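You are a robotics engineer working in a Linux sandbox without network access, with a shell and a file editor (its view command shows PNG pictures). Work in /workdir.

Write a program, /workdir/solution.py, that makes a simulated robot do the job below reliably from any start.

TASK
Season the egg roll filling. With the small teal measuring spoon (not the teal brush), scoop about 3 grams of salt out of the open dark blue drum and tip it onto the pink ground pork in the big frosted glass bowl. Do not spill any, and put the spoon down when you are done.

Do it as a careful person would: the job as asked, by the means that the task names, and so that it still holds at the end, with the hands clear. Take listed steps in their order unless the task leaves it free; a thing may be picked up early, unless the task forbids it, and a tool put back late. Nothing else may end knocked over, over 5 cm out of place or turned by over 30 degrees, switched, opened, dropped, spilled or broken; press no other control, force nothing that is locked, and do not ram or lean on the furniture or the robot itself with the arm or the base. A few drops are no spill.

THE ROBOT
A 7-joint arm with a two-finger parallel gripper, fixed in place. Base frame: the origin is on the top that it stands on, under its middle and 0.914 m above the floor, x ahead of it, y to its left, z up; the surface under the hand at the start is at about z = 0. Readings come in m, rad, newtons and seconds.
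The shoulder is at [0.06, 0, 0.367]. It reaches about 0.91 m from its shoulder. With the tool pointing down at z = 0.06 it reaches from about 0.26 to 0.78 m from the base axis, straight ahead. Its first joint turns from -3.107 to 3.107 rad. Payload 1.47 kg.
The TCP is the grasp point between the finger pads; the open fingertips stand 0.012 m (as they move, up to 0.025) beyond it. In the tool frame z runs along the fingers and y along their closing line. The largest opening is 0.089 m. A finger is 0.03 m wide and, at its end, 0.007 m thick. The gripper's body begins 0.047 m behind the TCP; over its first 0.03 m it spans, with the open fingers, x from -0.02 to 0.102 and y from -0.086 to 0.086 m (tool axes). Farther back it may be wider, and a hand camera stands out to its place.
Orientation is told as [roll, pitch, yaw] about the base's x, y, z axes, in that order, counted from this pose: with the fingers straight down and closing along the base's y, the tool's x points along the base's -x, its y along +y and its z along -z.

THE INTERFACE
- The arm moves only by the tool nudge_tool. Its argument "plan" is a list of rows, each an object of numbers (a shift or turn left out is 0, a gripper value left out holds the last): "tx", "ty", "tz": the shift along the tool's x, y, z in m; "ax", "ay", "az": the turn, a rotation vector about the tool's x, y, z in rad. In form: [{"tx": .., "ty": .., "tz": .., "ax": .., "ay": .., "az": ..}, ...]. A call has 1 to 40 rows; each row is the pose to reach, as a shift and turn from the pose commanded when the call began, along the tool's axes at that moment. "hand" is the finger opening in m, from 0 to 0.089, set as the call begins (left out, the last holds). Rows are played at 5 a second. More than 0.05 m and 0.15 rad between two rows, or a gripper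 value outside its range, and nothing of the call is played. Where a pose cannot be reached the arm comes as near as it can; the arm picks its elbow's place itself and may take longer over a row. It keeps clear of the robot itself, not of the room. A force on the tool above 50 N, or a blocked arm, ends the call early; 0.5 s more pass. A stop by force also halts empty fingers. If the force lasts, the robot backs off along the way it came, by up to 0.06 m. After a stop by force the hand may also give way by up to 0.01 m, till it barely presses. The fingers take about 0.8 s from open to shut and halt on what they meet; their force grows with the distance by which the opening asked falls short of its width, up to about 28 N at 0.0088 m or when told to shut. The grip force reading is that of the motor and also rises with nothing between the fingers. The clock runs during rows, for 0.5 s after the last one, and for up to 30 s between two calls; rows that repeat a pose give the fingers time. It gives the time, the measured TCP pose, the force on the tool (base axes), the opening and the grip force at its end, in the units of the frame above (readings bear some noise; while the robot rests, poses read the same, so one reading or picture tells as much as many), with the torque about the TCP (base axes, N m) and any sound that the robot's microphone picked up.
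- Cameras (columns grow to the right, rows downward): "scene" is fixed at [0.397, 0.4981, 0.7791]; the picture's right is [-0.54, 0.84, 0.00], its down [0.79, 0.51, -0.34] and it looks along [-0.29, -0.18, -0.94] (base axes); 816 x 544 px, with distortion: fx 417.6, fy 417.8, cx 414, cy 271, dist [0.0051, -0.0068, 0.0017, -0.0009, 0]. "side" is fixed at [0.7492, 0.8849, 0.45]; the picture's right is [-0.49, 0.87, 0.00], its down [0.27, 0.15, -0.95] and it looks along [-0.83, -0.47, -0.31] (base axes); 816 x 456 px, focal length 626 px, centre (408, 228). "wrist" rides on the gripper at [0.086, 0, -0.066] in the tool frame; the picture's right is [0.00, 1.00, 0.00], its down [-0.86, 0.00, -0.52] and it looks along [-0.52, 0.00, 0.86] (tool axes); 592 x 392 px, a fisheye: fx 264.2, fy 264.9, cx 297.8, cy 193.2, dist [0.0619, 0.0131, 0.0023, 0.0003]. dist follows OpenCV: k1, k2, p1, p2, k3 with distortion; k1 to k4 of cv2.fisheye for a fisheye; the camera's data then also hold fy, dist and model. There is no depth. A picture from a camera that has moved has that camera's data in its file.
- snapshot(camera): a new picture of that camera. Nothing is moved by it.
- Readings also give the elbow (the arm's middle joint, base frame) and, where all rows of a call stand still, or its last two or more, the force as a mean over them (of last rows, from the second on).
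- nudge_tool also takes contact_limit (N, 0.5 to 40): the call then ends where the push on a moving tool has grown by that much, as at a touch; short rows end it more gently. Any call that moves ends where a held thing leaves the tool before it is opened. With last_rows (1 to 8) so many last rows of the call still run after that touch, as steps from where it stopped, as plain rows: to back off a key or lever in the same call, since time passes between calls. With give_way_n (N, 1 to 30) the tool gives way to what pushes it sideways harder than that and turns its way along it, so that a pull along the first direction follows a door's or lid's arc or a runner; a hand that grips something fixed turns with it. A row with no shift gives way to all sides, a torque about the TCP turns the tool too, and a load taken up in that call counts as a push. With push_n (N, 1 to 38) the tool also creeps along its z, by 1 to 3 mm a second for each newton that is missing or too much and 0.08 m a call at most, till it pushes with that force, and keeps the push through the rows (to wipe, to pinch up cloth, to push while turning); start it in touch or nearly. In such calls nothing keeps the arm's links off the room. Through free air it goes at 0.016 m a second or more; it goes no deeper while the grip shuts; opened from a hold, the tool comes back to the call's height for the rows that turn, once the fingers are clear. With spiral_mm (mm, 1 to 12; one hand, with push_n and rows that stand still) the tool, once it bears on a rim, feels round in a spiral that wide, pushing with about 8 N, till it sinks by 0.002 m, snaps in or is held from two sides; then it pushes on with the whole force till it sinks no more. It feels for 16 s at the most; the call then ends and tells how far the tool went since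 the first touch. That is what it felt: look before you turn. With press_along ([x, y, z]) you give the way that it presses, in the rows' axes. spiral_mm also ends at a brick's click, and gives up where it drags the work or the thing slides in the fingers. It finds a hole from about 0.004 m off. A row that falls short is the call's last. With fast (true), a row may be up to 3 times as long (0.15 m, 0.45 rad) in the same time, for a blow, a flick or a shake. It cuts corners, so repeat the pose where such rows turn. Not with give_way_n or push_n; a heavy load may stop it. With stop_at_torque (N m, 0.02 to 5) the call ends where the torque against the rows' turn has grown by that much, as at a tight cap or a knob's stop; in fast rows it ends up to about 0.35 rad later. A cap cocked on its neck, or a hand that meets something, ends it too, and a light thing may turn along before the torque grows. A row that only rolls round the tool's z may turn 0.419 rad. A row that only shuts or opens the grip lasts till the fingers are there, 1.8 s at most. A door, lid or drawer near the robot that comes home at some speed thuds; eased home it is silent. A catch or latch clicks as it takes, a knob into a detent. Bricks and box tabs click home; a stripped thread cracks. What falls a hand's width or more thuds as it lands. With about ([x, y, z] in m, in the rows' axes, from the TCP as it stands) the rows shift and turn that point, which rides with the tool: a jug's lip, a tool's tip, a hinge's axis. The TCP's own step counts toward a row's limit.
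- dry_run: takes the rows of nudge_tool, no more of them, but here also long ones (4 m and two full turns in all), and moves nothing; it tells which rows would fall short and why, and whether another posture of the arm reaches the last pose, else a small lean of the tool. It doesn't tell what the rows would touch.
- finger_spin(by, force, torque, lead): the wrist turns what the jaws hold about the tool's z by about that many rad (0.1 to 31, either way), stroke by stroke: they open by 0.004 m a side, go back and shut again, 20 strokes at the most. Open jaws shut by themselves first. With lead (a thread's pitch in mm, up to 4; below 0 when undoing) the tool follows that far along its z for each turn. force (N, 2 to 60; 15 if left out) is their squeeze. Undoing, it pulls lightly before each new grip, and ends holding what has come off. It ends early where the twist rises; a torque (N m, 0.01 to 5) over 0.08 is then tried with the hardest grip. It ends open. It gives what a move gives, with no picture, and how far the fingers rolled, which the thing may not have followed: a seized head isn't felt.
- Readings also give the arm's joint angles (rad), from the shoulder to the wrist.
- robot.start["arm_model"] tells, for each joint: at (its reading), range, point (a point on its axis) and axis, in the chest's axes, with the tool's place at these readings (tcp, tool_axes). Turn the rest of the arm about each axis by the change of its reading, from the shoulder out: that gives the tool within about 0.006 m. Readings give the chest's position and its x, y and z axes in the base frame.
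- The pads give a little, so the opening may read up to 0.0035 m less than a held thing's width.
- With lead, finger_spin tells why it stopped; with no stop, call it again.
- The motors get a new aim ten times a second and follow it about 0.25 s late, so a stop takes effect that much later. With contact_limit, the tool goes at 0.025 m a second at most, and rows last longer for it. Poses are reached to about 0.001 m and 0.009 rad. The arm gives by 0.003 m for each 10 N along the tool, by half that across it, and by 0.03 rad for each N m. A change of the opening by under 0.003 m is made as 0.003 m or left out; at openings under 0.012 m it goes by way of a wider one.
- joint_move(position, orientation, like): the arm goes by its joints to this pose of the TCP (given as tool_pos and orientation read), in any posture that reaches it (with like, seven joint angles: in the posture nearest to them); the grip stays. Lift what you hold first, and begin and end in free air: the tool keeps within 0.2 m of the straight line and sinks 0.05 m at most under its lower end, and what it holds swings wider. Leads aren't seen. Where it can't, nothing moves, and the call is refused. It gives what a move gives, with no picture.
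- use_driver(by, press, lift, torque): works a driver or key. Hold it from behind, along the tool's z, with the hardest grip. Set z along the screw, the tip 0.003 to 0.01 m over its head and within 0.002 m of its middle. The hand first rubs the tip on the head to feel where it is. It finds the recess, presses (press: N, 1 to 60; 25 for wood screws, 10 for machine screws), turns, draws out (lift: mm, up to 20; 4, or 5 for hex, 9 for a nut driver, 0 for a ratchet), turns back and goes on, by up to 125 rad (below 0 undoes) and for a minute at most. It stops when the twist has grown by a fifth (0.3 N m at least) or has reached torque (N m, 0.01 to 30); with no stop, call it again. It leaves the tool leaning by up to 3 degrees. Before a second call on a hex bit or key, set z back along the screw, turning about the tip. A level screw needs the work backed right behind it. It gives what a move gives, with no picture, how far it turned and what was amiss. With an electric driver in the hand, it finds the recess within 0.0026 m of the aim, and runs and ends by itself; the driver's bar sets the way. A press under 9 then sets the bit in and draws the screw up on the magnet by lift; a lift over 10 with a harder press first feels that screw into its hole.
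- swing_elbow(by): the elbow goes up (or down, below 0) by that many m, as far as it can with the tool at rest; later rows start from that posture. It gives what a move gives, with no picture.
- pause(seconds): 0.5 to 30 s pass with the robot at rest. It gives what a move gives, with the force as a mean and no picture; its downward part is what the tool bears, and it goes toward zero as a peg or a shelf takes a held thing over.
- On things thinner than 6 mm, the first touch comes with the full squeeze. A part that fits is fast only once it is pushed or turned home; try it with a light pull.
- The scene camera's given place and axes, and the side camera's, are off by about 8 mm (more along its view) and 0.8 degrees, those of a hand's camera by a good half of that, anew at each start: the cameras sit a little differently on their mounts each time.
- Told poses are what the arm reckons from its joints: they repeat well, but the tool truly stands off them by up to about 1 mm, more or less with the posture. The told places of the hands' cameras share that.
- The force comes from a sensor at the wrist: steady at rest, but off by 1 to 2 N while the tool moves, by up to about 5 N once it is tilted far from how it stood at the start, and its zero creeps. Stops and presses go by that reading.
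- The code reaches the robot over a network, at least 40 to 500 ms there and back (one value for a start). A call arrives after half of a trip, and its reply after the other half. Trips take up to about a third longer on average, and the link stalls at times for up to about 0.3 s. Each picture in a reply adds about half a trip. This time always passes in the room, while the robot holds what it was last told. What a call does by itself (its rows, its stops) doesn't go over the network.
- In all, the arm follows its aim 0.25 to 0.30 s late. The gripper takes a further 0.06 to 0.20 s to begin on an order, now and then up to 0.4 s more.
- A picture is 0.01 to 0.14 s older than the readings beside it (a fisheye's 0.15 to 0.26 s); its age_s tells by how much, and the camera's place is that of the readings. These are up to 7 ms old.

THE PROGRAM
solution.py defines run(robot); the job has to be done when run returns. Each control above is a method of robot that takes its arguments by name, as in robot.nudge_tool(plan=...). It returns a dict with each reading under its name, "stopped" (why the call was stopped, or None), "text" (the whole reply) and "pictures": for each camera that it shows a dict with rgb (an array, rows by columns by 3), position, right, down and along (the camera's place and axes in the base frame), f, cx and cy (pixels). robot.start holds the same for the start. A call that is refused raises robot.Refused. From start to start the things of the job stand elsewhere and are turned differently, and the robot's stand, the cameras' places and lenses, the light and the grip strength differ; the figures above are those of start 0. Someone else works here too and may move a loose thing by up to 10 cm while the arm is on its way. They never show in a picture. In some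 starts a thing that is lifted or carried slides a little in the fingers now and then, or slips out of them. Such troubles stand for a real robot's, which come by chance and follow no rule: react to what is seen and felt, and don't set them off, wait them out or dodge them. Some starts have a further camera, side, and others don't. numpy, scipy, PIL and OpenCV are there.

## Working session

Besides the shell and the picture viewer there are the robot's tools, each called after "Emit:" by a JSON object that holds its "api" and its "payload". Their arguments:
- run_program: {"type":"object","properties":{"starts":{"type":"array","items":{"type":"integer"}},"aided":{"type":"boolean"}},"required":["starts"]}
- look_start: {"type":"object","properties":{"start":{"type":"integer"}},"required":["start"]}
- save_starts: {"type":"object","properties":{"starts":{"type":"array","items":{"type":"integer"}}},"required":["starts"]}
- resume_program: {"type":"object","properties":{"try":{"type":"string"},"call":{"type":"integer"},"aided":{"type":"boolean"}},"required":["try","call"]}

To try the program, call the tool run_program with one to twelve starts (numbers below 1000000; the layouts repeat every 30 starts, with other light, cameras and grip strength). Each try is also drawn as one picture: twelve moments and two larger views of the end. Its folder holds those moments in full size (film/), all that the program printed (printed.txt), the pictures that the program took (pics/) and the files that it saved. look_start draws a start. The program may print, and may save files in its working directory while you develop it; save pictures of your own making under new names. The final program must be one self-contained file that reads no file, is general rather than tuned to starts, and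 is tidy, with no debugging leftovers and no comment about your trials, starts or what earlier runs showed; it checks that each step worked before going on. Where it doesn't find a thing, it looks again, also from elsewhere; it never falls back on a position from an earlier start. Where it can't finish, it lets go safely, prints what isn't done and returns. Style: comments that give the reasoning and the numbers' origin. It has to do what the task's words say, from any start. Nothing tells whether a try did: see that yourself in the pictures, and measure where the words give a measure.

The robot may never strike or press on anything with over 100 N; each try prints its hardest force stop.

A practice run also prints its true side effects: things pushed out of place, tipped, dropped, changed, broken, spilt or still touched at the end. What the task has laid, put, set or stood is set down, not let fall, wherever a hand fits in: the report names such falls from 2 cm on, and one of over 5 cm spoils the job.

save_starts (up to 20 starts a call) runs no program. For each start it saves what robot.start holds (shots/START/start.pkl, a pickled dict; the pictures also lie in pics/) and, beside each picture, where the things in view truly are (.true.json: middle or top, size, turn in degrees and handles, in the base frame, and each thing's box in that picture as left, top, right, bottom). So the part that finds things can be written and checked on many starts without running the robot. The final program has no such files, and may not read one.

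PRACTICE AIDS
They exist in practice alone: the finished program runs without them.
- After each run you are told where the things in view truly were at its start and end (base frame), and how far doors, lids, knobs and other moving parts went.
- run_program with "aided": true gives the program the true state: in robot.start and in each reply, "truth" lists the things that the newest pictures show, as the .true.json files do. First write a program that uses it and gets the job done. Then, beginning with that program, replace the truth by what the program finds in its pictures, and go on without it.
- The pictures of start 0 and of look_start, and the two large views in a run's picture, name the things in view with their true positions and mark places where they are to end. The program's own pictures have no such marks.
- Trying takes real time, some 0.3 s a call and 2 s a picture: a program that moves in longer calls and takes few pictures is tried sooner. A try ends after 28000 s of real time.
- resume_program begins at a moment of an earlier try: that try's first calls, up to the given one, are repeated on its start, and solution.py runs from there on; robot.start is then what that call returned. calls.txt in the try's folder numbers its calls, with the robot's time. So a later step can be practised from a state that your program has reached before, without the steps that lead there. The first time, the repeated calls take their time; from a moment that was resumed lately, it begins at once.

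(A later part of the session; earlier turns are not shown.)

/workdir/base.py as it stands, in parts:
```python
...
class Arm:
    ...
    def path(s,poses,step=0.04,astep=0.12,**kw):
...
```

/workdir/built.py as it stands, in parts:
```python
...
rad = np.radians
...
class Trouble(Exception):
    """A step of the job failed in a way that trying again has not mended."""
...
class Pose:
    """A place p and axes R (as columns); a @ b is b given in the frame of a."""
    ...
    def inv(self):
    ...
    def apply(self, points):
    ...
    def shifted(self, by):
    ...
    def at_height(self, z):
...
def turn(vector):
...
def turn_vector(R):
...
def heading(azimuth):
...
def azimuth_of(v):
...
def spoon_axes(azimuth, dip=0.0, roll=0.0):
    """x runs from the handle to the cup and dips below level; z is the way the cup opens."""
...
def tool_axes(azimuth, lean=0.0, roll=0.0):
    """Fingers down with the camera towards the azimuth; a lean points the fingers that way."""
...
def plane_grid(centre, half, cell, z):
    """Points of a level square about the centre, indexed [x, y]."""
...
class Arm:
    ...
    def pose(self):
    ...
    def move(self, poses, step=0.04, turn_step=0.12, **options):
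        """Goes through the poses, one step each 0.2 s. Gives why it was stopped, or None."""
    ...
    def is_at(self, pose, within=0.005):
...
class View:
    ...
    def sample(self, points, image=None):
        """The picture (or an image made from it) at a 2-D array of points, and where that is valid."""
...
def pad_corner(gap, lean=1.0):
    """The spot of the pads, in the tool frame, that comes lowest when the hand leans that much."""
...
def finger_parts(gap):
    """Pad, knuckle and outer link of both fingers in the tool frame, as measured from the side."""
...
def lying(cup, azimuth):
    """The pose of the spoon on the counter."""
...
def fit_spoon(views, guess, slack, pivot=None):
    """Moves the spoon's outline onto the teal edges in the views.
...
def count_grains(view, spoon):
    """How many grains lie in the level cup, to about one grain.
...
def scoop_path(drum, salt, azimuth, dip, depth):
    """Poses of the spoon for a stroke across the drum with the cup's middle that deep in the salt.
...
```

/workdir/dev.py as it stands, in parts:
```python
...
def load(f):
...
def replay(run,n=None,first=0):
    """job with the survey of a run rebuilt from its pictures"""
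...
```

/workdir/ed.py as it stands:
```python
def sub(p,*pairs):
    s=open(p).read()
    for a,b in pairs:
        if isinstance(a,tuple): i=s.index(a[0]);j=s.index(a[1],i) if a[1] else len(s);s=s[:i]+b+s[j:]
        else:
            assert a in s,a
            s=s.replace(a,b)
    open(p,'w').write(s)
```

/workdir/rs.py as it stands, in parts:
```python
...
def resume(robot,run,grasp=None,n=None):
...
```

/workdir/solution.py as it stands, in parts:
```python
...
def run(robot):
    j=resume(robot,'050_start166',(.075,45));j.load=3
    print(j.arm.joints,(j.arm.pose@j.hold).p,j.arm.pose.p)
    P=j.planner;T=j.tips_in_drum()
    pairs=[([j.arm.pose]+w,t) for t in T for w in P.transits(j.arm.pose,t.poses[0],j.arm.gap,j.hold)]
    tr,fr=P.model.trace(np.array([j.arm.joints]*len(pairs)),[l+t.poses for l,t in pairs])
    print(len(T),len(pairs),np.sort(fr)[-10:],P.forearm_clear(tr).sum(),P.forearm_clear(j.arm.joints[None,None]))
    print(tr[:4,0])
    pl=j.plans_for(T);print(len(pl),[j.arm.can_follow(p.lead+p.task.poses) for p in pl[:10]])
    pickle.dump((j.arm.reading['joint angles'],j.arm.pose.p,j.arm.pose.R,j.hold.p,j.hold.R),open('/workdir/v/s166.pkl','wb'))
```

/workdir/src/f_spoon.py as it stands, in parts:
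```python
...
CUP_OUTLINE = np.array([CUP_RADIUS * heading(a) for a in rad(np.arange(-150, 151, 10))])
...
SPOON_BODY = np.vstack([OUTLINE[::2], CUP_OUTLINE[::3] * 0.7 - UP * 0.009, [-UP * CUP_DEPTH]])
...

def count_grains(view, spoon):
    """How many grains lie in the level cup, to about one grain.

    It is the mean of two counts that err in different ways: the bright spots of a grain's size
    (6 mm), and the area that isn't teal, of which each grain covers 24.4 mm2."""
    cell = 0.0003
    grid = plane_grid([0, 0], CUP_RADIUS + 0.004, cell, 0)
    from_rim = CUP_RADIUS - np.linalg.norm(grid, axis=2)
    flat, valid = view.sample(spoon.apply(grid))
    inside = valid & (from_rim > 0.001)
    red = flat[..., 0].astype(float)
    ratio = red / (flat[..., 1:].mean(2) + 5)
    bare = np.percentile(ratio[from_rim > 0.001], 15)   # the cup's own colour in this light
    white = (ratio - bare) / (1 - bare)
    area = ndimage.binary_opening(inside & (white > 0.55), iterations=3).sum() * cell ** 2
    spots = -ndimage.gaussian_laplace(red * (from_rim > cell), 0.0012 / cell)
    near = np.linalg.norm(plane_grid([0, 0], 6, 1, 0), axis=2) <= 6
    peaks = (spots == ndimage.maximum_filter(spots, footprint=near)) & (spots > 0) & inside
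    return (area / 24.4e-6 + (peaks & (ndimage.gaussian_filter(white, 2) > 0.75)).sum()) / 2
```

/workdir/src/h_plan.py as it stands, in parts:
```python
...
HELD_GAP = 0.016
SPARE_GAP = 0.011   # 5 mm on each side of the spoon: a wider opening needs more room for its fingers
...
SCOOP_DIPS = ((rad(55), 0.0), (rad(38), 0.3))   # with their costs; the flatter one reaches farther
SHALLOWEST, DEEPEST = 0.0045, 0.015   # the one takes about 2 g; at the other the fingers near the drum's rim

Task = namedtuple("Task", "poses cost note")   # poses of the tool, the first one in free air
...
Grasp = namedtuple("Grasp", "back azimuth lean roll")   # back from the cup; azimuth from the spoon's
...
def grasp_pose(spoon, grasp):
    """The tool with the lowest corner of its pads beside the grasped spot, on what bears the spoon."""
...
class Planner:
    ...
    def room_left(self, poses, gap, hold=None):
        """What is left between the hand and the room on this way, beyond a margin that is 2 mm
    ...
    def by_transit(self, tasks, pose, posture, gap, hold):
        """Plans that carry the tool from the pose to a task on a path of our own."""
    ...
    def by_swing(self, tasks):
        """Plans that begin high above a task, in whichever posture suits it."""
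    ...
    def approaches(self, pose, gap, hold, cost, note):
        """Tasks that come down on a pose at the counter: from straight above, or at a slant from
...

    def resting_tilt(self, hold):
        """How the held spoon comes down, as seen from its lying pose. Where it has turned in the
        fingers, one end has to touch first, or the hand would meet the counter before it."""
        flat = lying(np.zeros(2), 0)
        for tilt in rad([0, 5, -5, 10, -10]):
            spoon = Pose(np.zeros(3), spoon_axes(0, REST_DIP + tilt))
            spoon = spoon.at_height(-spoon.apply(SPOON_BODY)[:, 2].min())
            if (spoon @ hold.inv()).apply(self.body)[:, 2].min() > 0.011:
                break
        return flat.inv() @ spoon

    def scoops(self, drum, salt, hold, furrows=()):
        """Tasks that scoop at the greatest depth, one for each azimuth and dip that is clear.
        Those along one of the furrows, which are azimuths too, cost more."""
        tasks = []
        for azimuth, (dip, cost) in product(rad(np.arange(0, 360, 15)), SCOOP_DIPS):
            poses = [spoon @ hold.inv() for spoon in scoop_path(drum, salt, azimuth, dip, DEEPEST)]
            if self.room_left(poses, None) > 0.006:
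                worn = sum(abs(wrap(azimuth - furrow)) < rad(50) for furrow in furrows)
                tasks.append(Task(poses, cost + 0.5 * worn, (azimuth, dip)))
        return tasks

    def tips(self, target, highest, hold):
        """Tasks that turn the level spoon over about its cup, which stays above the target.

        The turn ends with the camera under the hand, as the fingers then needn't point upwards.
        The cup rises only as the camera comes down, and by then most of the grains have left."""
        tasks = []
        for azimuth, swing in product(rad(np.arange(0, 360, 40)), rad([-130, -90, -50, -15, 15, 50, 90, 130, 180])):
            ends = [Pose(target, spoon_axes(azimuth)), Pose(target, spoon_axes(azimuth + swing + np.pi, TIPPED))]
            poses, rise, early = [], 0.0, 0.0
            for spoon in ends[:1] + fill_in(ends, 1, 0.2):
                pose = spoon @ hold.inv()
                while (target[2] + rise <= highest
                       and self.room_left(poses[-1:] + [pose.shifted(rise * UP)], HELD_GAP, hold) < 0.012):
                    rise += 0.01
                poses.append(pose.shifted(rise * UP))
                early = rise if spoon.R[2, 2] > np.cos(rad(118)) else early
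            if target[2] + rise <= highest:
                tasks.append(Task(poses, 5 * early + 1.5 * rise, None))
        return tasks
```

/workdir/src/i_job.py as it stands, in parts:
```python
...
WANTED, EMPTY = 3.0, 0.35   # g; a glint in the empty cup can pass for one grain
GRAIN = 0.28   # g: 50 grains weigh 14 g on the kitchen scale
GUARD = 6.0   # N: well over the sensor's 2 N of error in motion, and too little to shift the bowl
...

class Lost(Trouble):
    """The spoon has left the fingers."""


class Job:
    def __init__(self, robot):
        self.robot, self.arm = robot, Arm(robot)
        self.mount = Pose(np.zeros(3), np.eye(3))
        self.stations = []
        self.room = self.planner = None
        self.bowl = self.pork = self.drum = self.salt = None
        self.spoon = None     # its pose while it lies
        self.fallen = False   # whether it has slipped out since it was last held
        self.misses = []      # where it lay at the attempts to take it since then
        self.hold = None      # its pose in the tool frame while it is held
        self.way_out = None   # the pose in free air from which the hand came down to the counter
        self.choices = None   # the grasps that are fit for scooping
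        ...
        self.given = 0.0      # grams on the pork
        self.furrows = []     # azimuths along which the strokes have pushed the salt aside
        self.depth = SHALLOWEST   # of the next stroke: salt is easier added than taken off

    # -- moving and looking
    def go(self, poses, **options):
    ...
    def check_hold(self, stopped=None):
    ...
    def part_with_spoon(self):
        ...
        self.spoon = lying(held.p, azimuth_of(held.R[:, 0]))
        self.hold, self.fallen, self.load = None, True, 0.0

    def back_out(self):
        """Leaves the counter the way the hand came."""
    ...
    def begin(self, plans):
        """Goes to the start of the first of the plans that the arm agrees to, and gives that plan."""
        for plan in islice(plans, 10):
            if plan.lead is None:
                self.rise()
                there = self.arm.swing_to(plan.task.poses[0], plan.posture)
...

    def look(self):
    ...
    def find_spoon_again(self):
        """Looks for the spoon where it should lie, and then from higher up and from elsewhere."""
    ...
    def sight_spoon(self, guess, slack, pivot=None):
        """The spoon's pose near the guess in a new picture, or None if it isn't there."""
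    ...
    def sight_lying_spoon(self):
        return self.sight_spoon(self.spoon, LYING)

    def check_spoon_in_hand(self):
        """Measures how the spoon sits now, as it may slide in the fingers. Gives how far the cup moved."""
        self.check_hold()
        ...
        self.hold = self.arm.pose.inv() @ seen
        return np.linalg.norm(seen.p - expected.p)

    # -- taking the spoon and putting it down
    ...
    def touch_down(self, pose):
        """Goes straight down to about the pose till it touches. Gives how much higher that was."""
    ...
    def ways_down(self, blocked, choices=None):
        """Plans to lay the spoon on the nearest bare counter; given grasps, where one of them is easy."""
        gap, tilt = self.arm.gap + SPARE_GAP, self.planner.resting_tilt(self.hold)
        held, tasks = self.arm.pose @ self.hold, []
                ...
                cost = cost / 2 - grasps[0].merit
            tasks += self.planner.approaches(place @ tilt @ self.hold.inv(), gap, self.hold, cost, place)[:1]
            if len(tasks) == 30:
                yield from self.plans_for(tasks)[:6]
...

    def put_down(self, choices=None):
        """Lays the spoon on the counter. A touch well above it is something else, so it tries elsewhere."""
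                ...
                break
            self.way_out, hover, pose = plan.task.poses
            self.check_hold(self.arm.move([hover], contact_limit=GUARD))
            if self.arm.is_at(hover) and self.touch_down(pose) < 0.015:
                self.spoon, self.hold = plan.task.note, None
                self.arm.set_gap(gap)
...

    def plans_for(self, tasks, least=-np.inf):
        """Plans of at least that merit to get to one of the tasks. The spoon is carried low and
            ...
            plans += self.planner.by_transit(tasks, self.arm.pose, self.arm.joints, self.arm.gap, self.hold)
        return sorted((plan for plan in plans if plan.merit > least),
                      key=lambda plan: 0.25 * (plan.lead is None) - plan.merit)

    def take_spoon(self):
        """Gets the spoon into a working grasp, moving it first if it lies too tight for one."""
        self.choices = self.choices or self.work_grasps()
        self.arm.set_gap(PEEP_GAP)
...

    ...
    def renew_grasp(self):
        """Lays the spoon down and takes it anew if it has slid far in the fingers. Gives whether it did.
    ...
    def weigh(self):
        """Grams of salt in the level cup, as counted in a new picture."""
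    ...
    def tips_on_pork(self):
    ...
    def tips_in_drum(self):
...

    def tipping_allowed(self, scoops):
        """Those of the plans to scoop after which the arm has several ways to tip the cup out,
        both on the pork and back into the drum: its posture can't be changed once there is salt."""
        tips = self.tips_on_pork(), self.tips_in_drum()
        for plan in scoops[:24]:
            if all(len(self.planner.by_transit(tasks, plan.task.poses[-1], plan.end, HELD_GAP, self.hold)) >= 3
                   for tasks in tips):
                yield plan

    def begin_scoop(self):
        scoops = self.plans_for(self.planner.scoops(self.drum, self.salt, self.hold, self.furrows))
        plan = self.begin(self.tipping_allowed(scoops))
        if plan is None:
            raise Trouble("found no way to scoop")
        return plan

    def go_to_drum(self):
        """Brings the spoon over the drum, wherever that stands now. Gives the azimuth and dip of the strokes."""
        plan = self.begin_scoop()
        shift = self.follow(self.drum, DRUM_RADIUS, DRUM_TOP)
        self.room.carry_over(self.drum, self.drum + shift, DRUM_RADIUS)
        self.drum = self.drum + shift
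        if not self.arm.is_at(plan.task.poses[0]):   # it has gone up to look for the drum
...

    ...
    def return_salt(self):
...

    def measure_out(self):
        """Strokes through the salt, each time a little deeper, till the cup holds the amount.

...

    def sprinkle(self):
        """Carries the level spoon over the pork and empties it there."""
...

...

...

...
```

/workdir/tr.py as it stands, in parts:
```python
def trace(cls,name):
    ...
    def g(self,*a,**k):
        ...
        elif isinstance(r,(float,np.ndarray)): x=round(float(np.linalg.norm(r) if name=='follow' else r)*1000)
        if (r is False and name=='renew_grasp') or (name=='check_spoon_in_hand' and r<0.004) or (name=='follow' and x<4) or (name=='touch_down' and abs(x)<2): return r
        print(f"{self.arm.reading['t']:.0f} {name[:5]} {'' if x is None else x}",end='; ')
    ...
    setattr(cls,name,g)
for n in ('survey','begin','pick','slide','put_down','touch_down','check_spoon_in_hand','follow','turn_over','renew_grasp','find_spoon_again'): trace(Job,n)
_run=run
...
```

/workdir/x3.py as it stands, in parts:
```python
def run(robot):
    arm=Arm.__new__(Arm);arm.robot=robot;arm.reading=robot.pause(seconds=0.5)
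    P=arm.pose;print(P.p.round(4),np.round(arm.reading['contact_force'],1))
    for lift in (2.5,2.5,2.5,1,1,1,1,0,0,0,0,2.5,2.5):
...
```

View /workdir/v/a.png

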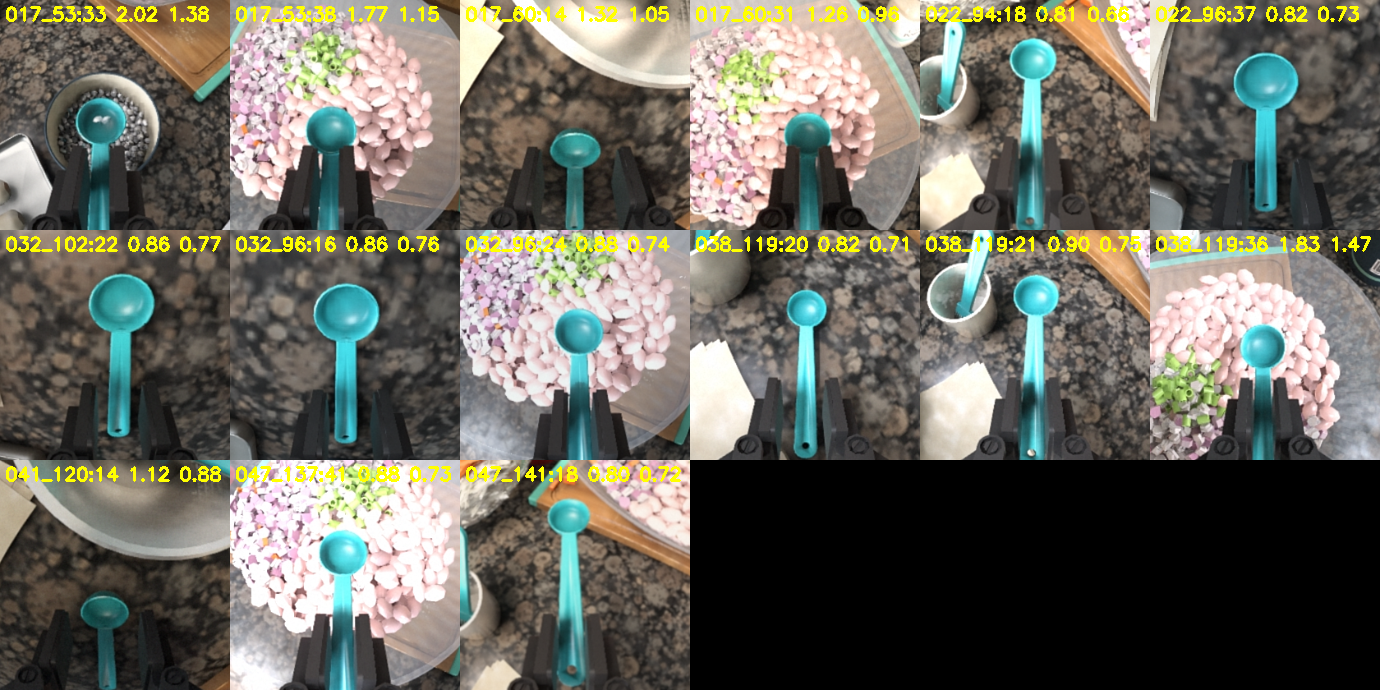

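```bash
cd /workdir && cat > t.py <<'E'
from cups import *
def ring(v,p):
    radii=np.linspace(.011,.0165,23);around=np.array([heading(a) for a in rad(np.arange(-150,151,10))])
    L=v.sample(p.apply(around[:,None]*radii[:,None]))[0][...,1:].astype(float).mean(2)
    rise=(L/np.minimum.accumulate(L+1,1)).max(1)
    return np.median(rise),np.percentile(rise,25)
A=[]
for f in sorted(glob.glob('v/C*.pkl')):
    C=pickle.load(open(f,'rb'))
    if '169' in f: print([(int(v.name),*np.round(ring(v,p),2).tolist()) for k,v,p in C][:22]);continue
    A+=[(*np.round(ring(v,p),2).tolist(),f[3:-4],k) for k,v,p in C if count_grains(v,p)<4]
print(len(A),sorted(A)[:14],np.percentile([a[0] for a in A],[10,50,90]))
E
timeout 550 python t.py
```

```text
[(103, 1.21, 1.09), (111, 1.2, 1.09), (115, 1.42, 1.21), (120, 1.74, 1.32), (125, 1.76, 1.44), (134, 1.4, 1.24), (139, 1.55, 1.27), (144, 1.64, 1.23), (231, 1.0, 0.99), (258, 1.0, 0.99), (265, 1.0, 1.0), (270, 1.02, 1.01), (274, 1.07, 1.02), (331, 1.0, 0.99), (338, 1.0, 1.0), (342, 1.08, 1.01), (347, 1.12, 1.01), (391, 2.26, 1.49), (418, 1.23, 1.16), (426, 1.25, 1.12), (430, 1.53, 1.15), (434, 1.45, 1.22)]
211 [(1.1, 1.06, '019_start74', 17), (1.1, 1.07, '047_start141', 17), (1.12, 1.08, '047_start147', 25), (1.12, 1.09, '019_start74', 18), (1.12, 1.1, '047_start141', 18), (1.13, 1.09, '019_start74', 19), (1.14, 1.06, '038_start119', 21), (1.14, 1.09, '047_start143', 20), (1.15, 1.11, '047_start143', 21), (1.15, 1.11, '047_start147', 26), (1.16, 1.07, '047_start145', 17), (1.16, 1.1, '019_start74', 20), (1.16, 1.1, '019_start74', 21), (1.17, 1.08, '047_start137', 32)] [1.19 1.36 1.67]
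```

```bash
cd /workdir && python - <<'E'
from ed import sub
sub('src/h_plan.py',
("SHALLOWEST, DEEPEST = 0.0045, 0.015   # the one takes about 2 g; at the other the fingers near the drum's rim\n",
 "SKIMMING, DEEPEST = 0.0022, 0.015   # depths at which the cup begins to fill, and the fingers near the drum's rim\n"),
("""        for azimuth, swing in product(rad(np.arange(0, 360, 40)), rad([-130, -90, -50, -15, 15, 50, 90, 130, 180])):
""","""        azimuths = azimuth_of(target - self.model.shoulder) + rad(np.arange(0, 360, 40))   # the first reaches farthest
        for azimuth, swing in product(azimuths, rad([-130, -90, -50, -15, 15, 50, 90, 130, 180])):
"""))
sub('src/i_job.py',("SHALLOWEST","SKIMMING"))
E
cat > t.py <<'E'
from dev import *
flat=lying(np.zeros(2),0)
for run,lean in (('050_start164',60),('050_start166',45),('050_start161',45),('050_start171',45)):
  job=replay('runs/'+run);P=job.planner
  for back in (.088,.065):
      g=Grasp(back,0,rad(lean),0);hold=grasp_pose(flat,g).inv()@flat
      T=P.scoops(job.drum,job.salt,hold);pl=P.by_swing(T);job.hold=hold
      tips=job.tips_on_pork(),job.tips_in_drum()
      print(run,back,len(pl),[len(t) for t in tips])
      for p in pl[:(4 if lean==60 else 30):(1 if lean==60 else 3)]:
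          print('   %.2f az %.2f dip %.2f'%(p.merit,*p.task.note),np.round(p.end,2),[len(P.by_transit(t,p.task.poses[-1],p.end,HELD_GAP,hold)) for t in tips],flush=True)
      if lean<60: break
E
timeout 550 python t.py
```

```text
050_start164 0.088 7 [69, 31]
   0.03 az 6.02 dip 0.66 [-0.24  0.82 -0.03  1.83 -0.02 -0.47  0.04] [4, 5]
   -0.02 az 6.02 dip 0.66 [ 0.23  1.03 -0.84  1.7  -0.72 -0.62  1.2 ] [0, 3]
   -0.02 az 6.02 dip 0.66 [-0.73  1.02  0.82  1.7   0.72 -0.62 -1.18] [2, 4]
   -0.08 az 0.00 dip 0.66 [-0.98  1.07  0.96  1.73  0.65 -0.35 -1.47] [1, 1]
050_start164 0.065 5 [71, 32]
   -0.20 az 6.02 dip 0.66 [-0.24  0.88 -0.02  1.72 -0.02 -0.42  0.03] [3, 3]
   -0.32 az 0.00 dip 0.66 [-0.86  1.05  0.82  1.65  0.48 -0.29 -1.22] [3, 2]
   -0.37 az 0.00 dip 0.66 [-0.94  1.23  1.15  1.44  1.18 -0.41 -2.17] [0, 2]
   -0.40 az 0.00 dip 0.66 [-0.5   0.88  0.35  1.4   1.92  0.07 -2.3 ] [1, 2]
050_start166 0.088 42 [51, 56]
   0.37 az 2.88 dip 0.96 [ 0.53  0.64  0.26  1.66  0.45  1.28 -2.33] [7, 7]
   0.35 az 2.36 dip 0.96 [ 0.56  0.31  0.16  2.19  0.86  0.92 -2.27] [6, 6]
   0.28 az 2.09 dip 0.96 [ 0.49  0.16  0.27  2.41  1.09  0.73 -2.24] [6, 6]
   0.17 az 1.57 dip 0.96 [ 2.5  -0.25 -1.44  2.61  1.91  0.12 -2.46] [0, 0]
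   0.14 az 1.83 dip 0.96 [ 0.64  0.03  0.23  2.57  1.42  0.56 -2.23] [5, 6]
   0.08 az 2.62 dip 0.66 [ 0.65  0.46  0.07  1.93  0.7   1.13 -2.34] [8, 6]
   0.04 az 0.00 dip 0.66 [ 1.38  0.3   0.25  2.2  -0.99  0.99  2.33] [5, 5]
   0.02 az 0.79 dip 0.96 [ 0.55 -0.06  0.7   2.65 -1.92  0.28  2.32] [5, 5]
   -0.02 az 2.09 dip 0.66 [ 0.7   0.16  0.06  2.4   1.12  0.76 -2.25] [7, 6]
   -0.05 az 0.79 dip 0.66 [-0.25 -0.72  1.48  2.79 -0.93 -0.39  1.66] [4, 5]
050_start161 0.088 40 [42, 54]
   0.37 az 2.36 dip 0.96 [-0.25  0.65  0.32  1.65  0.32  1.37 -2.44] [4, 7]
   0.35 az 2.62 dip 0.96 [-0.29  0.84  0.53  1.39  0.05  1.54 -2.44] [4, 9]
   0.28 az 5.50 dip 0.96 [ 0.91  0.19 -0.    2.34 -0.9   0.95  2.37] [5, 9]
   0.09 az 6.02 dip 0.96 [ 0.62 -0.11  0.13  2.73 -1.4   0.57  2.27] [4, 10]
   0.07 az 2.62 dip 0.66 [-0.31  0.85  0.57  1.39  0.03  1.54 -2.42] [4, 9]
   0.06 az 1.83 dip 0.66 [-0.12  0.32  0.03  2.14  0.74  1.09 -2.41] [6, 8]
   -0.05 az 0.00 dip 0.96 [-0.04 -0.24  0.59  2.8  -1.86  0.24  2.37] [4, 5]
   -0.08 az 0.79 dip 0.96 [ 0.43 -0.21 -0.14  2.82  1.91  0.3  -2.33] [6, 8]
   -0.11 az 1.31 dip 0.66 [ 0.03  0.02 -0.07  2.57  1.15  0.76 -2.31] [5, 8]
   -0.14 az 5.76 dip 0.96 [ 0.95  0.48  0.2   2.2   2.04 -0.92 -0.59] [4, 2]
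050_start171 0.088 22 [48, 52]
   0.36 az 2.36 dip 0.96 [-0.37  0.8   0.44  1.44  0.18  1.47 -2.4 ] [5, 4]
   0.14 az 1.05 dip 0.96 [-0.12 -0.01  0.05  2.62  1.33  0.64 -2.26] [6, 5]
   0.06 az 6.02 dip 0.96 [ 0.49 -0.09  0.06  2.71 -1.57  0.48  2.26] [8, 4]
   -0.00 az 5.50 dip 0.66 [ 0.78  0.18 -0.    2.37 -0.98  0.88  2.32] [7, 4]
   -0.14 az 1.05 dip 0.66 [-0.03 -0.01 -0.03  2.62  1.33  0.63 -2.26] [7, 5]
   -0.22 az 6.02 dip 0.66 [ 0.38 -0.09  0.17  2.71 -1.56  0.47  2.26] [7, 4]
   -0.30 az 5.50 dip 0.66 [ 0.75  0.63  0.24  1.93  2.13 -1.05 -0.66] [4, 1]
   -0.38 az 5.76 dip 0.66 [ 0.95  0.44  0.05  2.25  2.   -0.81 -0.65] [5, 3]
```

```bash
cd /workdir && awk '$2>120 && $2<155' runs/050_start161/calls.txt | tr '\n' ';'; echo; awk '$2>328 && $2<366' runs/050_start171/calls.txt | tr '\n' ';'; echo;  awk '$2>244 && $2<275' runs/049_start154/calls.txt | tr '\n' ';'; echo; python - <<'E'
from ed import sub
sub('src/i_job.py',
("""        self.furrows = []     # azimuths along which the strokes have pushed the salt aside
        self.depth = SKIMMING   # of the next stroke: salt is easier added than taken off
""","""        self.dug = SKIMMING   # the depth down to which the strokes have cleared their way through the salt
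        self.furrows = []     # the azimuths of strokes that went as deep as they can, or failed
        self.setbacks = 0     # how often the spoon has slid, slipped out or been overfilled
"""),
("""        self.hold, self.fallen, self.load = None, True, 0.0
""","""        self.hold, self.fallen, self.load = None, True, 0.0
        self.setbacks += 1
"""),
("""        for plan in islice(plans, 10):
            if plan.lead is None:
""","""        still_valid = (plan for plan in plans if plan.lead is None or self.arm.is_at(plan.lead[0]))
        for plan in islice(still_valid, 10):
            if plan.lead is None:
"""),
("""        return self.sight_spoon(self.spoon, LYING)
""","""        seen = self.sight_spoon(self.spoon, LYING)   # a shift along its sloping axis changes its height
        return seen and fit_spoon([self.view], seen.at_height(self.spoon.p[2]), LYING)[0]
"""),
("""as it may slide in the fingers. Gives how far the cup moved.""","""as it may slide in the fingers."""),
("""        return np.linalg.norm(seen.p - expected.p)
""","""        self.setbacks += expected.inv().apply(seen.p)[0] < -0.005
"""),
(("    def tipping_allowed(","    def go_to_drum"),'''    def tipping_allowed(self, scoops):
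        """Those of the plans to scoop after which the arm can tip the cup out on the pork: its posture
        can't be changed once there is salt. Several ways to that, and to tip it back, come first."""
        tips, narrow = (self.tips_on_pork(), self.tips_in_drum()), []
        for plan in scoops[:24]:
            onward, back = (len(self.planner.by_transit(tasks, plan.task.poses[-1], plan.end, HELD_GAP, self.hold))
                            for tasks in tips)
            if min(onward, back) >= 3:
                yield plan
            elif onward:
                narrow.append((onward * (back + 0.1), plan))
        yield from (plan for _, plan in sorted(narrow, key=lambda pair: -pair[0]))

    def begin_scoop(self):
        for _ in range(2):   # a swing that fails half way leaves the arm elsewhere
            scoops = self.plans_for(self.planner.scoops(self.drum, self.salt, self.hold, self.furrows))
            scoops.sort(key=lambda plan: abs(plan.end[5]) < 0.2)
            if plan := self.begin(self.tipping_allowed(scoops)):
                return plan
        raise Trouble("found no way to scoop")

'''),
(("    def measure_out(","    def sprinkle"),'''    def stroke(self, azimuth, dip):
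        """Draws the cup through the salt and weighs it. Gives whether the stroke went through."""
        poses = [spoon @ self.hold.inv() for spoon in scoop_path(self.drum, self.salt, azimuth, dip, self.dug)]
        self.load = WANTED   # it counts as full till it is weighed
        stopped = self.arm.move(poses, step=0.005, turn_step=0.08, contact_limit=2 * GUARD)
        self.check_hold(stopped)
        through = not stopped and self.arm.is_at(poses[-1], 0.008)
        if not through:
            self.go([self.arm.pose.shifted(0.05 * UP), poses[-1]], step=0.01)
        self.weigh()
        return through

    def measure_out(self):
        """Strokes through the salt, each time a little deeper, till the cup holds the amount.

        What is in the cup stays there in a stroke, and each mm more adds about 1 g; the strokes aim
        low, as salt is easier added than taken off. The amount is right within a grain and a quarter.
        After setbacks two grains will do, since each further stroke risks a spill."""
        way, idle = None, 0
        for _ in range(50):
            if abs(self.load - WANTED) < GRAIN * min(1.25 + 0.35 * self.setbacks, 2):
                return
            if self.load > WANTED:
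                self.return_salt()
                way, self.setbacks = None, self.setbacks + 1
            if self.renew_grasp() or way is None:
                way = self.go_to_drum()
            before = self.load
            self.dug = min(self.dug + max(0.0009 * (WANTED - before - 0.4), 0.0003) + 0.0004 * idle, DEEPEST)
            through = self.stroke(*way)
            idle = idle + 1 if self.load < before + GRAIN else 0
            if not through:
                self.return_salt()   # without the nod, grains may perch on the lip
            if not through or self.dug == DEEPEST:
                self.furrows.append(way[0])
                way, idle, self.dug = None, 0, self.dug / 2   # the crater in the middle stays
        raise Trouble("could not measure out the salt")

'''))
E
```

```text
56 122.5 s nudge_tool;57 123.8 s pause;58 124.1 s snapshot;59 129.8 s nudge_tool;60 132.5 s joint_move;61 145.7 s joint_move;62 147.2 s joint_move;63 149.5 s joint_move;64 149.8 s dry_run;65 152.0 s nudge_tool;66 153.2 s pause;67 153.5 s snapshot;
135 329.7 s nudge_tool;136 330.8 s pause;137 331.0 s snapshot;138 338.9 s nudge_tool;139 342.8 s joint_move;140 354.4 s joint_move;141 355.9 s joint_move;142 357.6 s joint_move;143 361.5 s joint_move;144 361.6 s dry_run;145 363.5 s nudge_tool;146 364.6 s pause;147 364.8 s snapshot;
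101 245.7 s nudge_tool;102 246.9 s pause;103 247.1 s snapshot;104 253.1 s nudge_tool;105 255.6 s joint_move;106 267.6 s joint_move;107 269.1 s joint_move;108 271.2 s joint_move;109 271.5 s dry_run;110 273.4 s nudge_tool;111 274.7 s pause;112 274.9 s snapshot;
```

```bash
cd /workdir && python - <<'E'
from ed import sub
sub('src/h_plan.py',
(("    def resting_tilt(","    def scoops("),'''    def landing(self, hold):
        """Poses of the tool that lay the held spoon down, as seen from its lying pose.

        Where it has turned in the fingers, one end has to touch first, or the hand would meet the
        counter before it. Held upside down, it comes down steeply on its cup, with the camera under
        the hand, and turns in the fingers as they lower its handle."""
        upside_down = hold.R[2, 2] > 0
        for dip in rad([55, 60, 65, 70, 75] if upside_down else [-5, 0, -10, 5, -15]):
            spoon = Pose(np.zeros(3), spoon_axes(0, dip))
            spoon = spoon.at_height(-spoon.apply(SPOON_BODY)[:, 2].min())
            if (spoon @ hold.inv()).apply(self.body)[:, 2].min() > 0.011:
                break
        poses, corner = [spoon @ hold.inv()], pad_corner(HELD_GAP)
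        if upside_down:
            swing = turn_vector(tool_axes(np.pi, rad(-35)) @ poses[0].R.T)
            for share in np.linspace(0.2, 1, 5):
                lowered = Pose(spoon.p, spoon_axes(0, dip + share * (rad(5) - dip)))
                R = turn(share * swing) @ poses[0].R
                poses.append(Pose((lowered @ hold.inv()).apply(corner) - R @ corner, R))
        return [lying(np.zeros(2), 0).inv() @ pose for pose in poses]

'''))
sub('src/f_spoon.py',
("def count_grains(",'''def is_upside_down(view, spoon):
    """Whether the view shows the cup's dome, which is as bright as the handle and fades towards its edge.

    The hollow side has a lip that is brighter than the wall within, by 6 % at least nearly all round."""
    def brightness(points):
        return view.sample(spoon.apply(points))[0][..., 1:].mean(2)

    spokes = brightness(CUP_OUTLINE[:, None] * np.linspace(0.7, 1.06, 23)[:, None])
    lip = np.percentile((spokes / np.minimum.accumulate(spokes + 1, 1)).max(1), 25)
    return lip < 1.045 and spokes[:, 0].mean() > 0.8 * brightness(plane_grid([-0.025, 0], 0.004, 0.001, 0)).mean()


def count_grains('''))
sub('src/i_job.py',
("gap, tilt = self.arm.gap + SPARE_GAP, self.planner.resting_tilt(self.hold)","gap, landing = self.arm.gap + SPARE_GAP, self.planner.landing(self.hold)"),
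("""            tasks += self.planner.approaches(place @ tilt @ self.hold.inv(), gap, self.hold, cost, place)[:1]
""","""            first, *rest = poses = [place @ pose for pose in landing]
            if self.planner.room_left(poses, gap) > 0:
                tasks += [task._replace(poses=task.poses + rest)
                          for task in self.planner.approaches(first, gap, self.hold, cost, place)[:1]]
"""),
("""            self.way_out, hover, pose = plan.task.poses
            self.check_hold(self.arm.move([hover], contact_limit=GUARD))
            if self.arm.is_at(hover) and self.touch_down(pose) < 0.015:
""","""            self.way_out, hover, pose, *rest = plan.task.poses
            self.check_hold(self.arm.move([hover], contact_limit=GUARD))
            if self.arm.is_at(hover) and self.touch_down(pose) < 0.015:
                self.arm.move(rest, step=0.005, turn_step=0.05, contact_limit=3 * GUARD)
"""),
("""                    self.weigh()
                    return
            else:
""","""                    self.weigh()
                    if not (self.setbacks and is_upside_down(self.view, self.arm.pose @ self.hold)):
                        return
                    self.hold, self.load = self.hold @ Pose(np.zeros(3), spoon_axes(0, roll=np.pi)), 0.0
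                    self.put_down(self.choices)
            else:
"""),
('''        """Gets the spoon into a working grasp, moving it first if it lies too tight for one."""
''','''        """Gets the spoon into a working grasp. It is first moved if it lies too tight for one,
        and turned over if it has fallen on its face."""
'''),
("""        return sorted((plan for plan in plans if plan.merit > least),
                      key=lambda plan: 0.25 * (plan.lead is None) - plan.merit)
""","""        return sorted((plan for plan in plans if plan.merit > least), key=effort)
"""),
("""            scoops.sort(key=lambda plan: abs(plan.end[5]) < 0.2)
""","""            # A stroke that takes the wrist through its straight posture may spin the joints beside it.
            scoops.sort(key=lambda plan: effort(plan) + 0.25 * (plan.end[5] < 0.35))
"""),
("class Lost(","""def effort(plan):
    return 0.25 * (plan.lead is None) - plan.merit


class Lost("""))
s=open('tr.py').read()
s=s.replace("(name=='check_spoon_in_hand' and r<0.004) or ","").replace("'check_spoon_in_hand',","").replace("self.depth","self.dug")
s+='''def _ck(self):
    h=self.hold;_c(self);d=h.inv().apply(self.hold.p)
    if np.linalg.norm(d)>.004: print(f"{self.arm.reading['t']:.0f} moved {d[0]*1e3:.0f},{d[2]*1e3:.0f}",end='; ')
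_c=Job.check_spoon_in_hand;Job.check_spoon_in_hand=_ck
'''
open('tr.py','w').write(s)
E
cat > t.py <<'E'
from cups import *
for f in sorted(glob.glob('v/C*.pkl')):
    C=pickle.load(open(f,'rb'));u=[int(v.name) for k,v,p in C if is_upside_down(v,p)]
    if u: print(f,u)
job=replay('runs/050_start169');flat=lying(np.zeros(2),0)
for lean in (38,45,60):
    h=grasp_pose(flat,Grasp(.088,0,rad(lean),0)).inv()@Pose([0,0,.002],spoon_axes(0,0,np.pi))
    L=[flat@p for p in job.planner.landing(h)]
    print(lean,np.degrees(np.arcsin(-(L[0]@h).R[2,0])),[np.round(p.p,3).tolist() for p in L],[round(p.apply(job.planner.body)[:,2].min(),3) for p in L],L[-1].apply(np.vstack(finger_parts(.027)))[:,2].min())
E
python mk.py; python chk.py; timeout 550 python t.py
cat > solution.py <<'E'
import sys;sys.path.insert(0,'/workdir')
from rs import *
def run(robot):
    j=resume(robot,'050_start169',(.088,45));j.setbacks=1
    print(is_upside_down(j.view,j.arm.pose@j.hold))
    j.hold=j.hold@Pose(np.zeros(3),spoon_axes(0,roll=np.pi))
    mv=j.arm.move
    def move(p,**k):
        r=mv(p,**k)
        if k.get('turn_step')==.05 and p: print('arc',r,j.arm.reading['contact_force'],j.arm.gap);j.look()
        return r
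    j.arm.move=move
    j.put_down(j.choices);j.find_spoon_again();j.take_spoon()
E
```

```text
undefined set()
once ['run', '__matmul__']
self? set()
long []
v/C050_start169.pkl [231, 258, 265, 270, 274, 331, 338, 342, 347, 676]
38 75.0000000000001 [[-0.05, 0.0, 0.097], [-0.07, 0.0, 0.093], [-0.087, 0.0, 0.084], [-0.1, 0.0, 0.071], [-0.109, 0.0, 0.055], [-0.112, 0.0, 0.037]] [np.float64(0.027), np.float64(0.037), np.float64(0.041), np.float64(0.04), np.float64(0.037), np.float64(0.033)] 0.008199074085538258
45 65.00000000000006 [[-0.065, 0.0, 0.09], [-0.081, 0.0, 0.084], [-0.094, 0.0, 0.075], [-0.104, 0.0, 0.064], [-0.11, 0.0, 0.051], [-0.112, 0.0, 0.036]] [np.float64(0.013), np.float64(0.022), np.float64(0.029), np.float64(0.031), np.float64(0.032), np.float64(0.032)] 0.007042945109658118
60 55.00000000000004 [[-0.078, 0.0, 0.085], [-0.09, 0.0, 0.078], [-0.099, 0.0, 0.07], [-0.106, 0.0, 0.059], [-0.111, 0.0, 0.048], [-0.112, 0.0, 0.036]] [np.float64(0.019), np.float64(0.026), np.float64(0.029), np.float64(0.03), np.float64(0.031), np.float64(0.031)] 0.0067831163603840235
```

Emit:
{"api": "resume_program", "payload": {"try": "runs/050_start169", "call": 224}}

```text
start 169: the program crashed; ended at 474 s after 1 calls; force stops 0; side effects: none; picture: runs/054_start169/film.png
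truly, at the start (base frame, m): teal measuring spoon middle [0.056, 0.424, 0.003], turned 88.0 degrees; salt drum middle [0.26, 0.46, 0.064], turned 0.0 degrees; frosted glass bowl middle [0.02, 0.676, 0.078], turned 0.0 degrees; teal pastry brush middle [-0.112, 0.391, 0.062], turned 109.0 degrees; brush cup middle [-0.105, 0.375, 0.038], turned 0.0 degrees; egg roll wrapper middle [0.041, 0.26, 0.005], its own corners [[-0.057, 0.177, 0.003], [0.12, 0.161, 0.005], [0.136, 0.339, 0.005], [-0.041, 0.355, 0.004]], 100% lying open; egg roll wrapper middle [0.038, 0.258, 0.003], its own corners [[-0.056, 0.172, 0.002], [0.121, 0.162, 0.002], [0.132, 0.34, 0.003], [-0.046, 0.35, 0.002]], 100% lying open; egg roll wrapper middle [0.044, 0.259, 0.002], its own corners [[-0.043, 0.165, 0.002], [0.135, 0.171, 0.001], [0.13, 0.349, 0.002], [-0.048, 0.343, 0.002]], 100% lying open; egg roll wrapper middle [0.043, 0.255, 0.004], its own corners [[-0.04, 0.158, 0.004], [0.137, 0.17, 0.004], [0.126, 0.348, 0.004], [-0.052, 0.336, 0.004]], 100% lying open; carrot piece middle [-0.149, 0.597, 0.02], turned 100.0 degrees; carrot piece middle [-0.136, 0.624, 0.023], turned 20.0 degrees; cornstarch lid middle [-0.245, 0.247, 0.148], turned 0.0 degrees; onion piece middle [-0.072, 0.668, 0.022], turned 30.0 degrees; egg roll middle [0.237, 0.27, 0.018], turned 87.0 degrees; cornstarch canister middle [-0.245, 0.247, 0.076], turned 0.0 degrees; cutting board middle [0.028, 0.734, 0.008], turned 8.0 degrees
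truly, at the end (base frame, m): teal measuring spoon middle [0.281, 0.437, 0.118], turned -44.0 degrees; salt drum middle [0.26, 0.46, 0.064], turned 0.0 degrees; frosted glass bowl middle [0.02, 0.676, 0.078], turned 0.0 degrees; egg middle [0.502, 0.527, 0.025], turned -11.0 degrees; egg middle [0.561, 0.529, 0.025], turned -43.0 degrees; egg roll middle [0.372, 0.27, 0.018], turned 96.0 degrees; white plate middle [0.535, 0.568, 0.012], turned 0.0 degrees; egg roll middle [0.327, 0.27, 0.018], turned 93.0 degrees; steel tray middle [0.33, 0.27, 0.009], turned 0.0 degrees; egg roll middle [0.282, 0.27, 0.018], turned 90.0 degrees; egg roll middle [0.237, 0.27, 0.018], turned 87.0 degrees; kitchen scale middle [0.67, 0.3, 0.009], turned 0.0 degrees; garlic powder jar middle [0.285, 0.815, 0.056], turned 15.0 degrees; egg roll wrapper middle [0.044, 0.259, 0.002], its own corners [[-0.043, 0.165, 0.002], [0.135, 0.171, 0.001], [0.13, 0.349, 0.002], [-0.048, 0.343, 0.002]], 100% lying open
Traceback (most recent call last):
  File "solution.py", line 4, in run
    j=resume(robot,'050_start169',(.088,45));j.setbacks=1
  File "/workdir/rs.py", line 13, in resume
    job.check_spoon_in_hand()
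    ~~~~~~~~~~~~~~~~~~~~~~~^^
  File "<string>", line 5, in _ck
  File "/workdir/built.py", line 1327, in check_spoon_in_hand
    self.check_hold()
    ~~~~~~~~~~~~~~~^^
  File "/workdir/built.py", line 1166, in check_hold
    raise Lost("the spoon slipped out of the fingers" + contents)
built.Lost: the spoon slipped out of the fingers
```

```bash
cd /workdir; python -c "
from dev import *
replay('/workdir/runs/050_start161')"; cat > solution.py <<'E'
import sys;sys.path.insert(0,'/workdir')
from rs import *
def run(robot):
    j=resume(robot,'050_start161',(.088,45));j.setbacks=1
    print(is_upside_down(j.view,j.arm.pose@j.hold))
    j.hold=j.hold@Pose(np.zeros(3),spoon_axes(0,roll=np.pi))
    mv=j.arm.move
    def move(p,**k):
        r=mv(p,**k)
        if k.get('turn_step')==.05 and p: print('arc',r,j.arm.reading['contact_force'],j.arm.gap);j.look()
        return r
    j.arm.move=move
    j.put_down(j.choices);j.find_spoon_again();j.take_spoon()
E
```

```text
(no output)
```

Emit:
{"api": "resume_program", "payload": {"try": "runs/050_start161", "call": 58}}

```text
start 161: the program crashed; ended at 314 s after 97 calls; force stops 0; side effects: none; picture: runs/055_start161/film.png
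truly, at the start (base frame, m): teal measuring spoon middle [0.281, 0.281, 0.003], turned -62.0 degrees; salt drum middle [0.474, 0.177, 0.064], turned -45.0 degrees; frosted glass bowl middle [0.457, 0.499, 0.078], turned -45.0 degrees; teal pastry brush middle [0.163, 0.391, 0.062], turned 64.0 degrees; cutting board middle [0.503, 0.535, 0.008], turned -37.0 degrees; brush cup middle [0.156, 0.375, 0.038], turned -45.0 degrees; carrot piece middle [0.31, 0.572, 0.023], turned -25.0 degrees; egg roll middle [0.323, 0.059, 0.018], turned 42.0 degrees; egg roll wrapper middle [0.177, 0.19, 0.005], its own corners [[0.049, 0.201, 0.003], [0.163, 0.065, 0.005], [0.301, 0.179, 0.005], [0.186, 0.315, 0.004]], 100% lying open; egg roll wrapper middle [0.179, 0.187, 0.002], its own corners [[0.051, 0.182, 0.002], [0.181, 0.061, 0.001], [0.304, 0.191, 0.002], [0.173, 0.312, 0.002]], 100% lying open; egg roll wrapper middle [0.174, 0.19, 0.003], its own corners [[0.046, 0.197, 0.002], [0.165, 0.064, 0.002], [0.298, 0.183, 0.003], [0.179, 0.316, 0.002]], 100% lying open; egg roll wrapper middle [0.175, 0.185, 0.004], its own corners [[0.049, 0.176, 0.004], [0.182, 0.059, 0.004], [0.3, 0.193, 0.004], [0.165, 0.31, 0.004]], 100% lying open; egg roll wrapper middle [0.175, 0.188, 0.001], its own corners [[0.047, 0.19, 0.001], [0.171, 0.061, 0.001], [0.3, 0.185, 0.001], [0.176, 0.313, 0.001]], 100% lying open; garlic powder jar middle [0.742, 0.41, 0.056], turned -30.0 degrees; egg roll middle [0.355, 0.027, 0.018], turned 45.0 degrees; egg roll middle [0.387, -0.005, 0.018], turned 48.0 degrees
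truly, at the end (base frame, m): teal measuring spoon middle [0.228, 0.357, 0.003], turned -57.0 degrees; salt drum middle [0.474, 0.177, 0.064], turned -45.0 degrees; frosted glass bowl middle [0.457, 0.499, 0.078], turned -45.0 degrees; teal pastry brush middle [0.163, 0.391, 0.062], turned 64.0 degrees; brush cup middle [0.156, 0.375, 0.038], turned -45.0 degrees; egg roll wrapper middle [0.177, 0.19, 0.005], its own corners [[0.049, 0.201, 0.003], [0.163, 0.065, 0.005], [0.301, 0.179, 0.005], [0.186, 0.315, 0.004]], 100% lying open; egg roll wrapper middle [0.174, 0.19, 0.003], its own corners [[0.046, 0.197, 0.002], [0.165, 0.064, 0.002], [0.298, 0.183, 0.003], [0.179, 0.316, 0.002]], 100% lying open; egg roll wrapper middle [0.179, 0.187, 0.002], its own corners [[0.051, 0.182, 0.002], [0.181, 0.061, 0.001], [0.304, 0.191, 0.002], [0.173, 0.312, 0.002]], 100% lying open; egg roll wrapper middle [0.175, 0.185, 0.004], its own corners [[0.049, 0.176, 0.004], [0.182, 0.059, 0.004], [0.3, 0.193, 0.004], [0.165, 0.31, 0.004]], 100% lying open; egg roll wrapper middle [0.175, 0.188, 0.001], its own corners [[0.047, 0.19, 0.001], [0.171, 0.061, 0.001], [0.3, 0.185, 0.001], [0.176, 0.313, 0.001]], 100% lying open; egg roll middle [0.323, 0.059, 0.018], turned 42.0 degrees; carrot piece middle [0.281, 0.563, 0.02], turned 55.0 degrees; egg roll middle [0.355, 0.027, 0.018], turned 45.0 degrees; carrot piece middle [0.31, 0.572, 0.023], turned -25.0 degrees; cornstarch lid middle [-0.034, 0.383, 0.148], turned -45.0 degrees; cornstarch canister middle [-0.034, 0.383, 0.076], turned -45.0 degrees
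False
158 begin 0.62 sw [0.31,0.36]; arc stopped in row 15: the held thing left the tool; the commanded pose is now the measured one [0.6, 1.4, 0.8] 0.0
178 put_d ; 201 find_ [0.301, 0.353]; 203 begin ; 223 begin 0.26 sw [0.07,0.0,0.35,0.0]; 246 pick True; 254 begin 0.55 tr [0.28,0.39]; 267 put_d ; 273 find_ [0.275, 0.388]; 284 begin 0.27 sw [0.09,0.0,0.79,0.0]; 306 pick True; 308 moved 2,-9; w2.2=0.02; Traceback (most recent call last):
  File "<frozen runpy>", line 203, in _run_module_as_main
  File "<frozen runpy>", line 88, in _run_code
  File "solution.py", line 13, in run
    j.put_down(j.choices);j.find_spoon_again();j.take_spoon()
                                               ~~~~~~~~~~~~^^
  File "/workdir/built.py", line 1467, in take_spoon
    self.put_down(self.choices)
    ~~~~~~~~~~~~~^^^^^^^^^^^^^^
  File "<string>", line 4, in g
  File "/workdir/built.py", line 1428, in put_down
    plan = (choices and self.begin(self.ways_down(blocked, choices))) or self.begin(self.ways_down(blocked))
                        ~~~~~~~~~~^^^^^^^^^^^^^^^^^^^^^^^^^^^^^^^^^^
  File "<string>", line 4, in g
  File "/workdir/built.py", line 1197, in begin
    self.rise()
    ~~~~~~~~~^^
  File "/workdir/built.py", line 1188, in rise
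    self.check_hold(self.arm.move([pose.at_height(TRAVEL).shifted(aside * front)], step=CARRY))
    ~~~~~~~~~~~~~~~^^^^^^^^^^^^^^^^^^^^^^^^^^^^^^^^^^^^^^^^^^^^^^^^^^^^^^^^^^^^^^^^^^^^^^^^^^^^
  File "/workdir/built.py", line 1166, in check_hold
    raise Lost("the spoon slipped out of the fingers" + contents)
built.Lost: the spoon slipped out of the fingers
```

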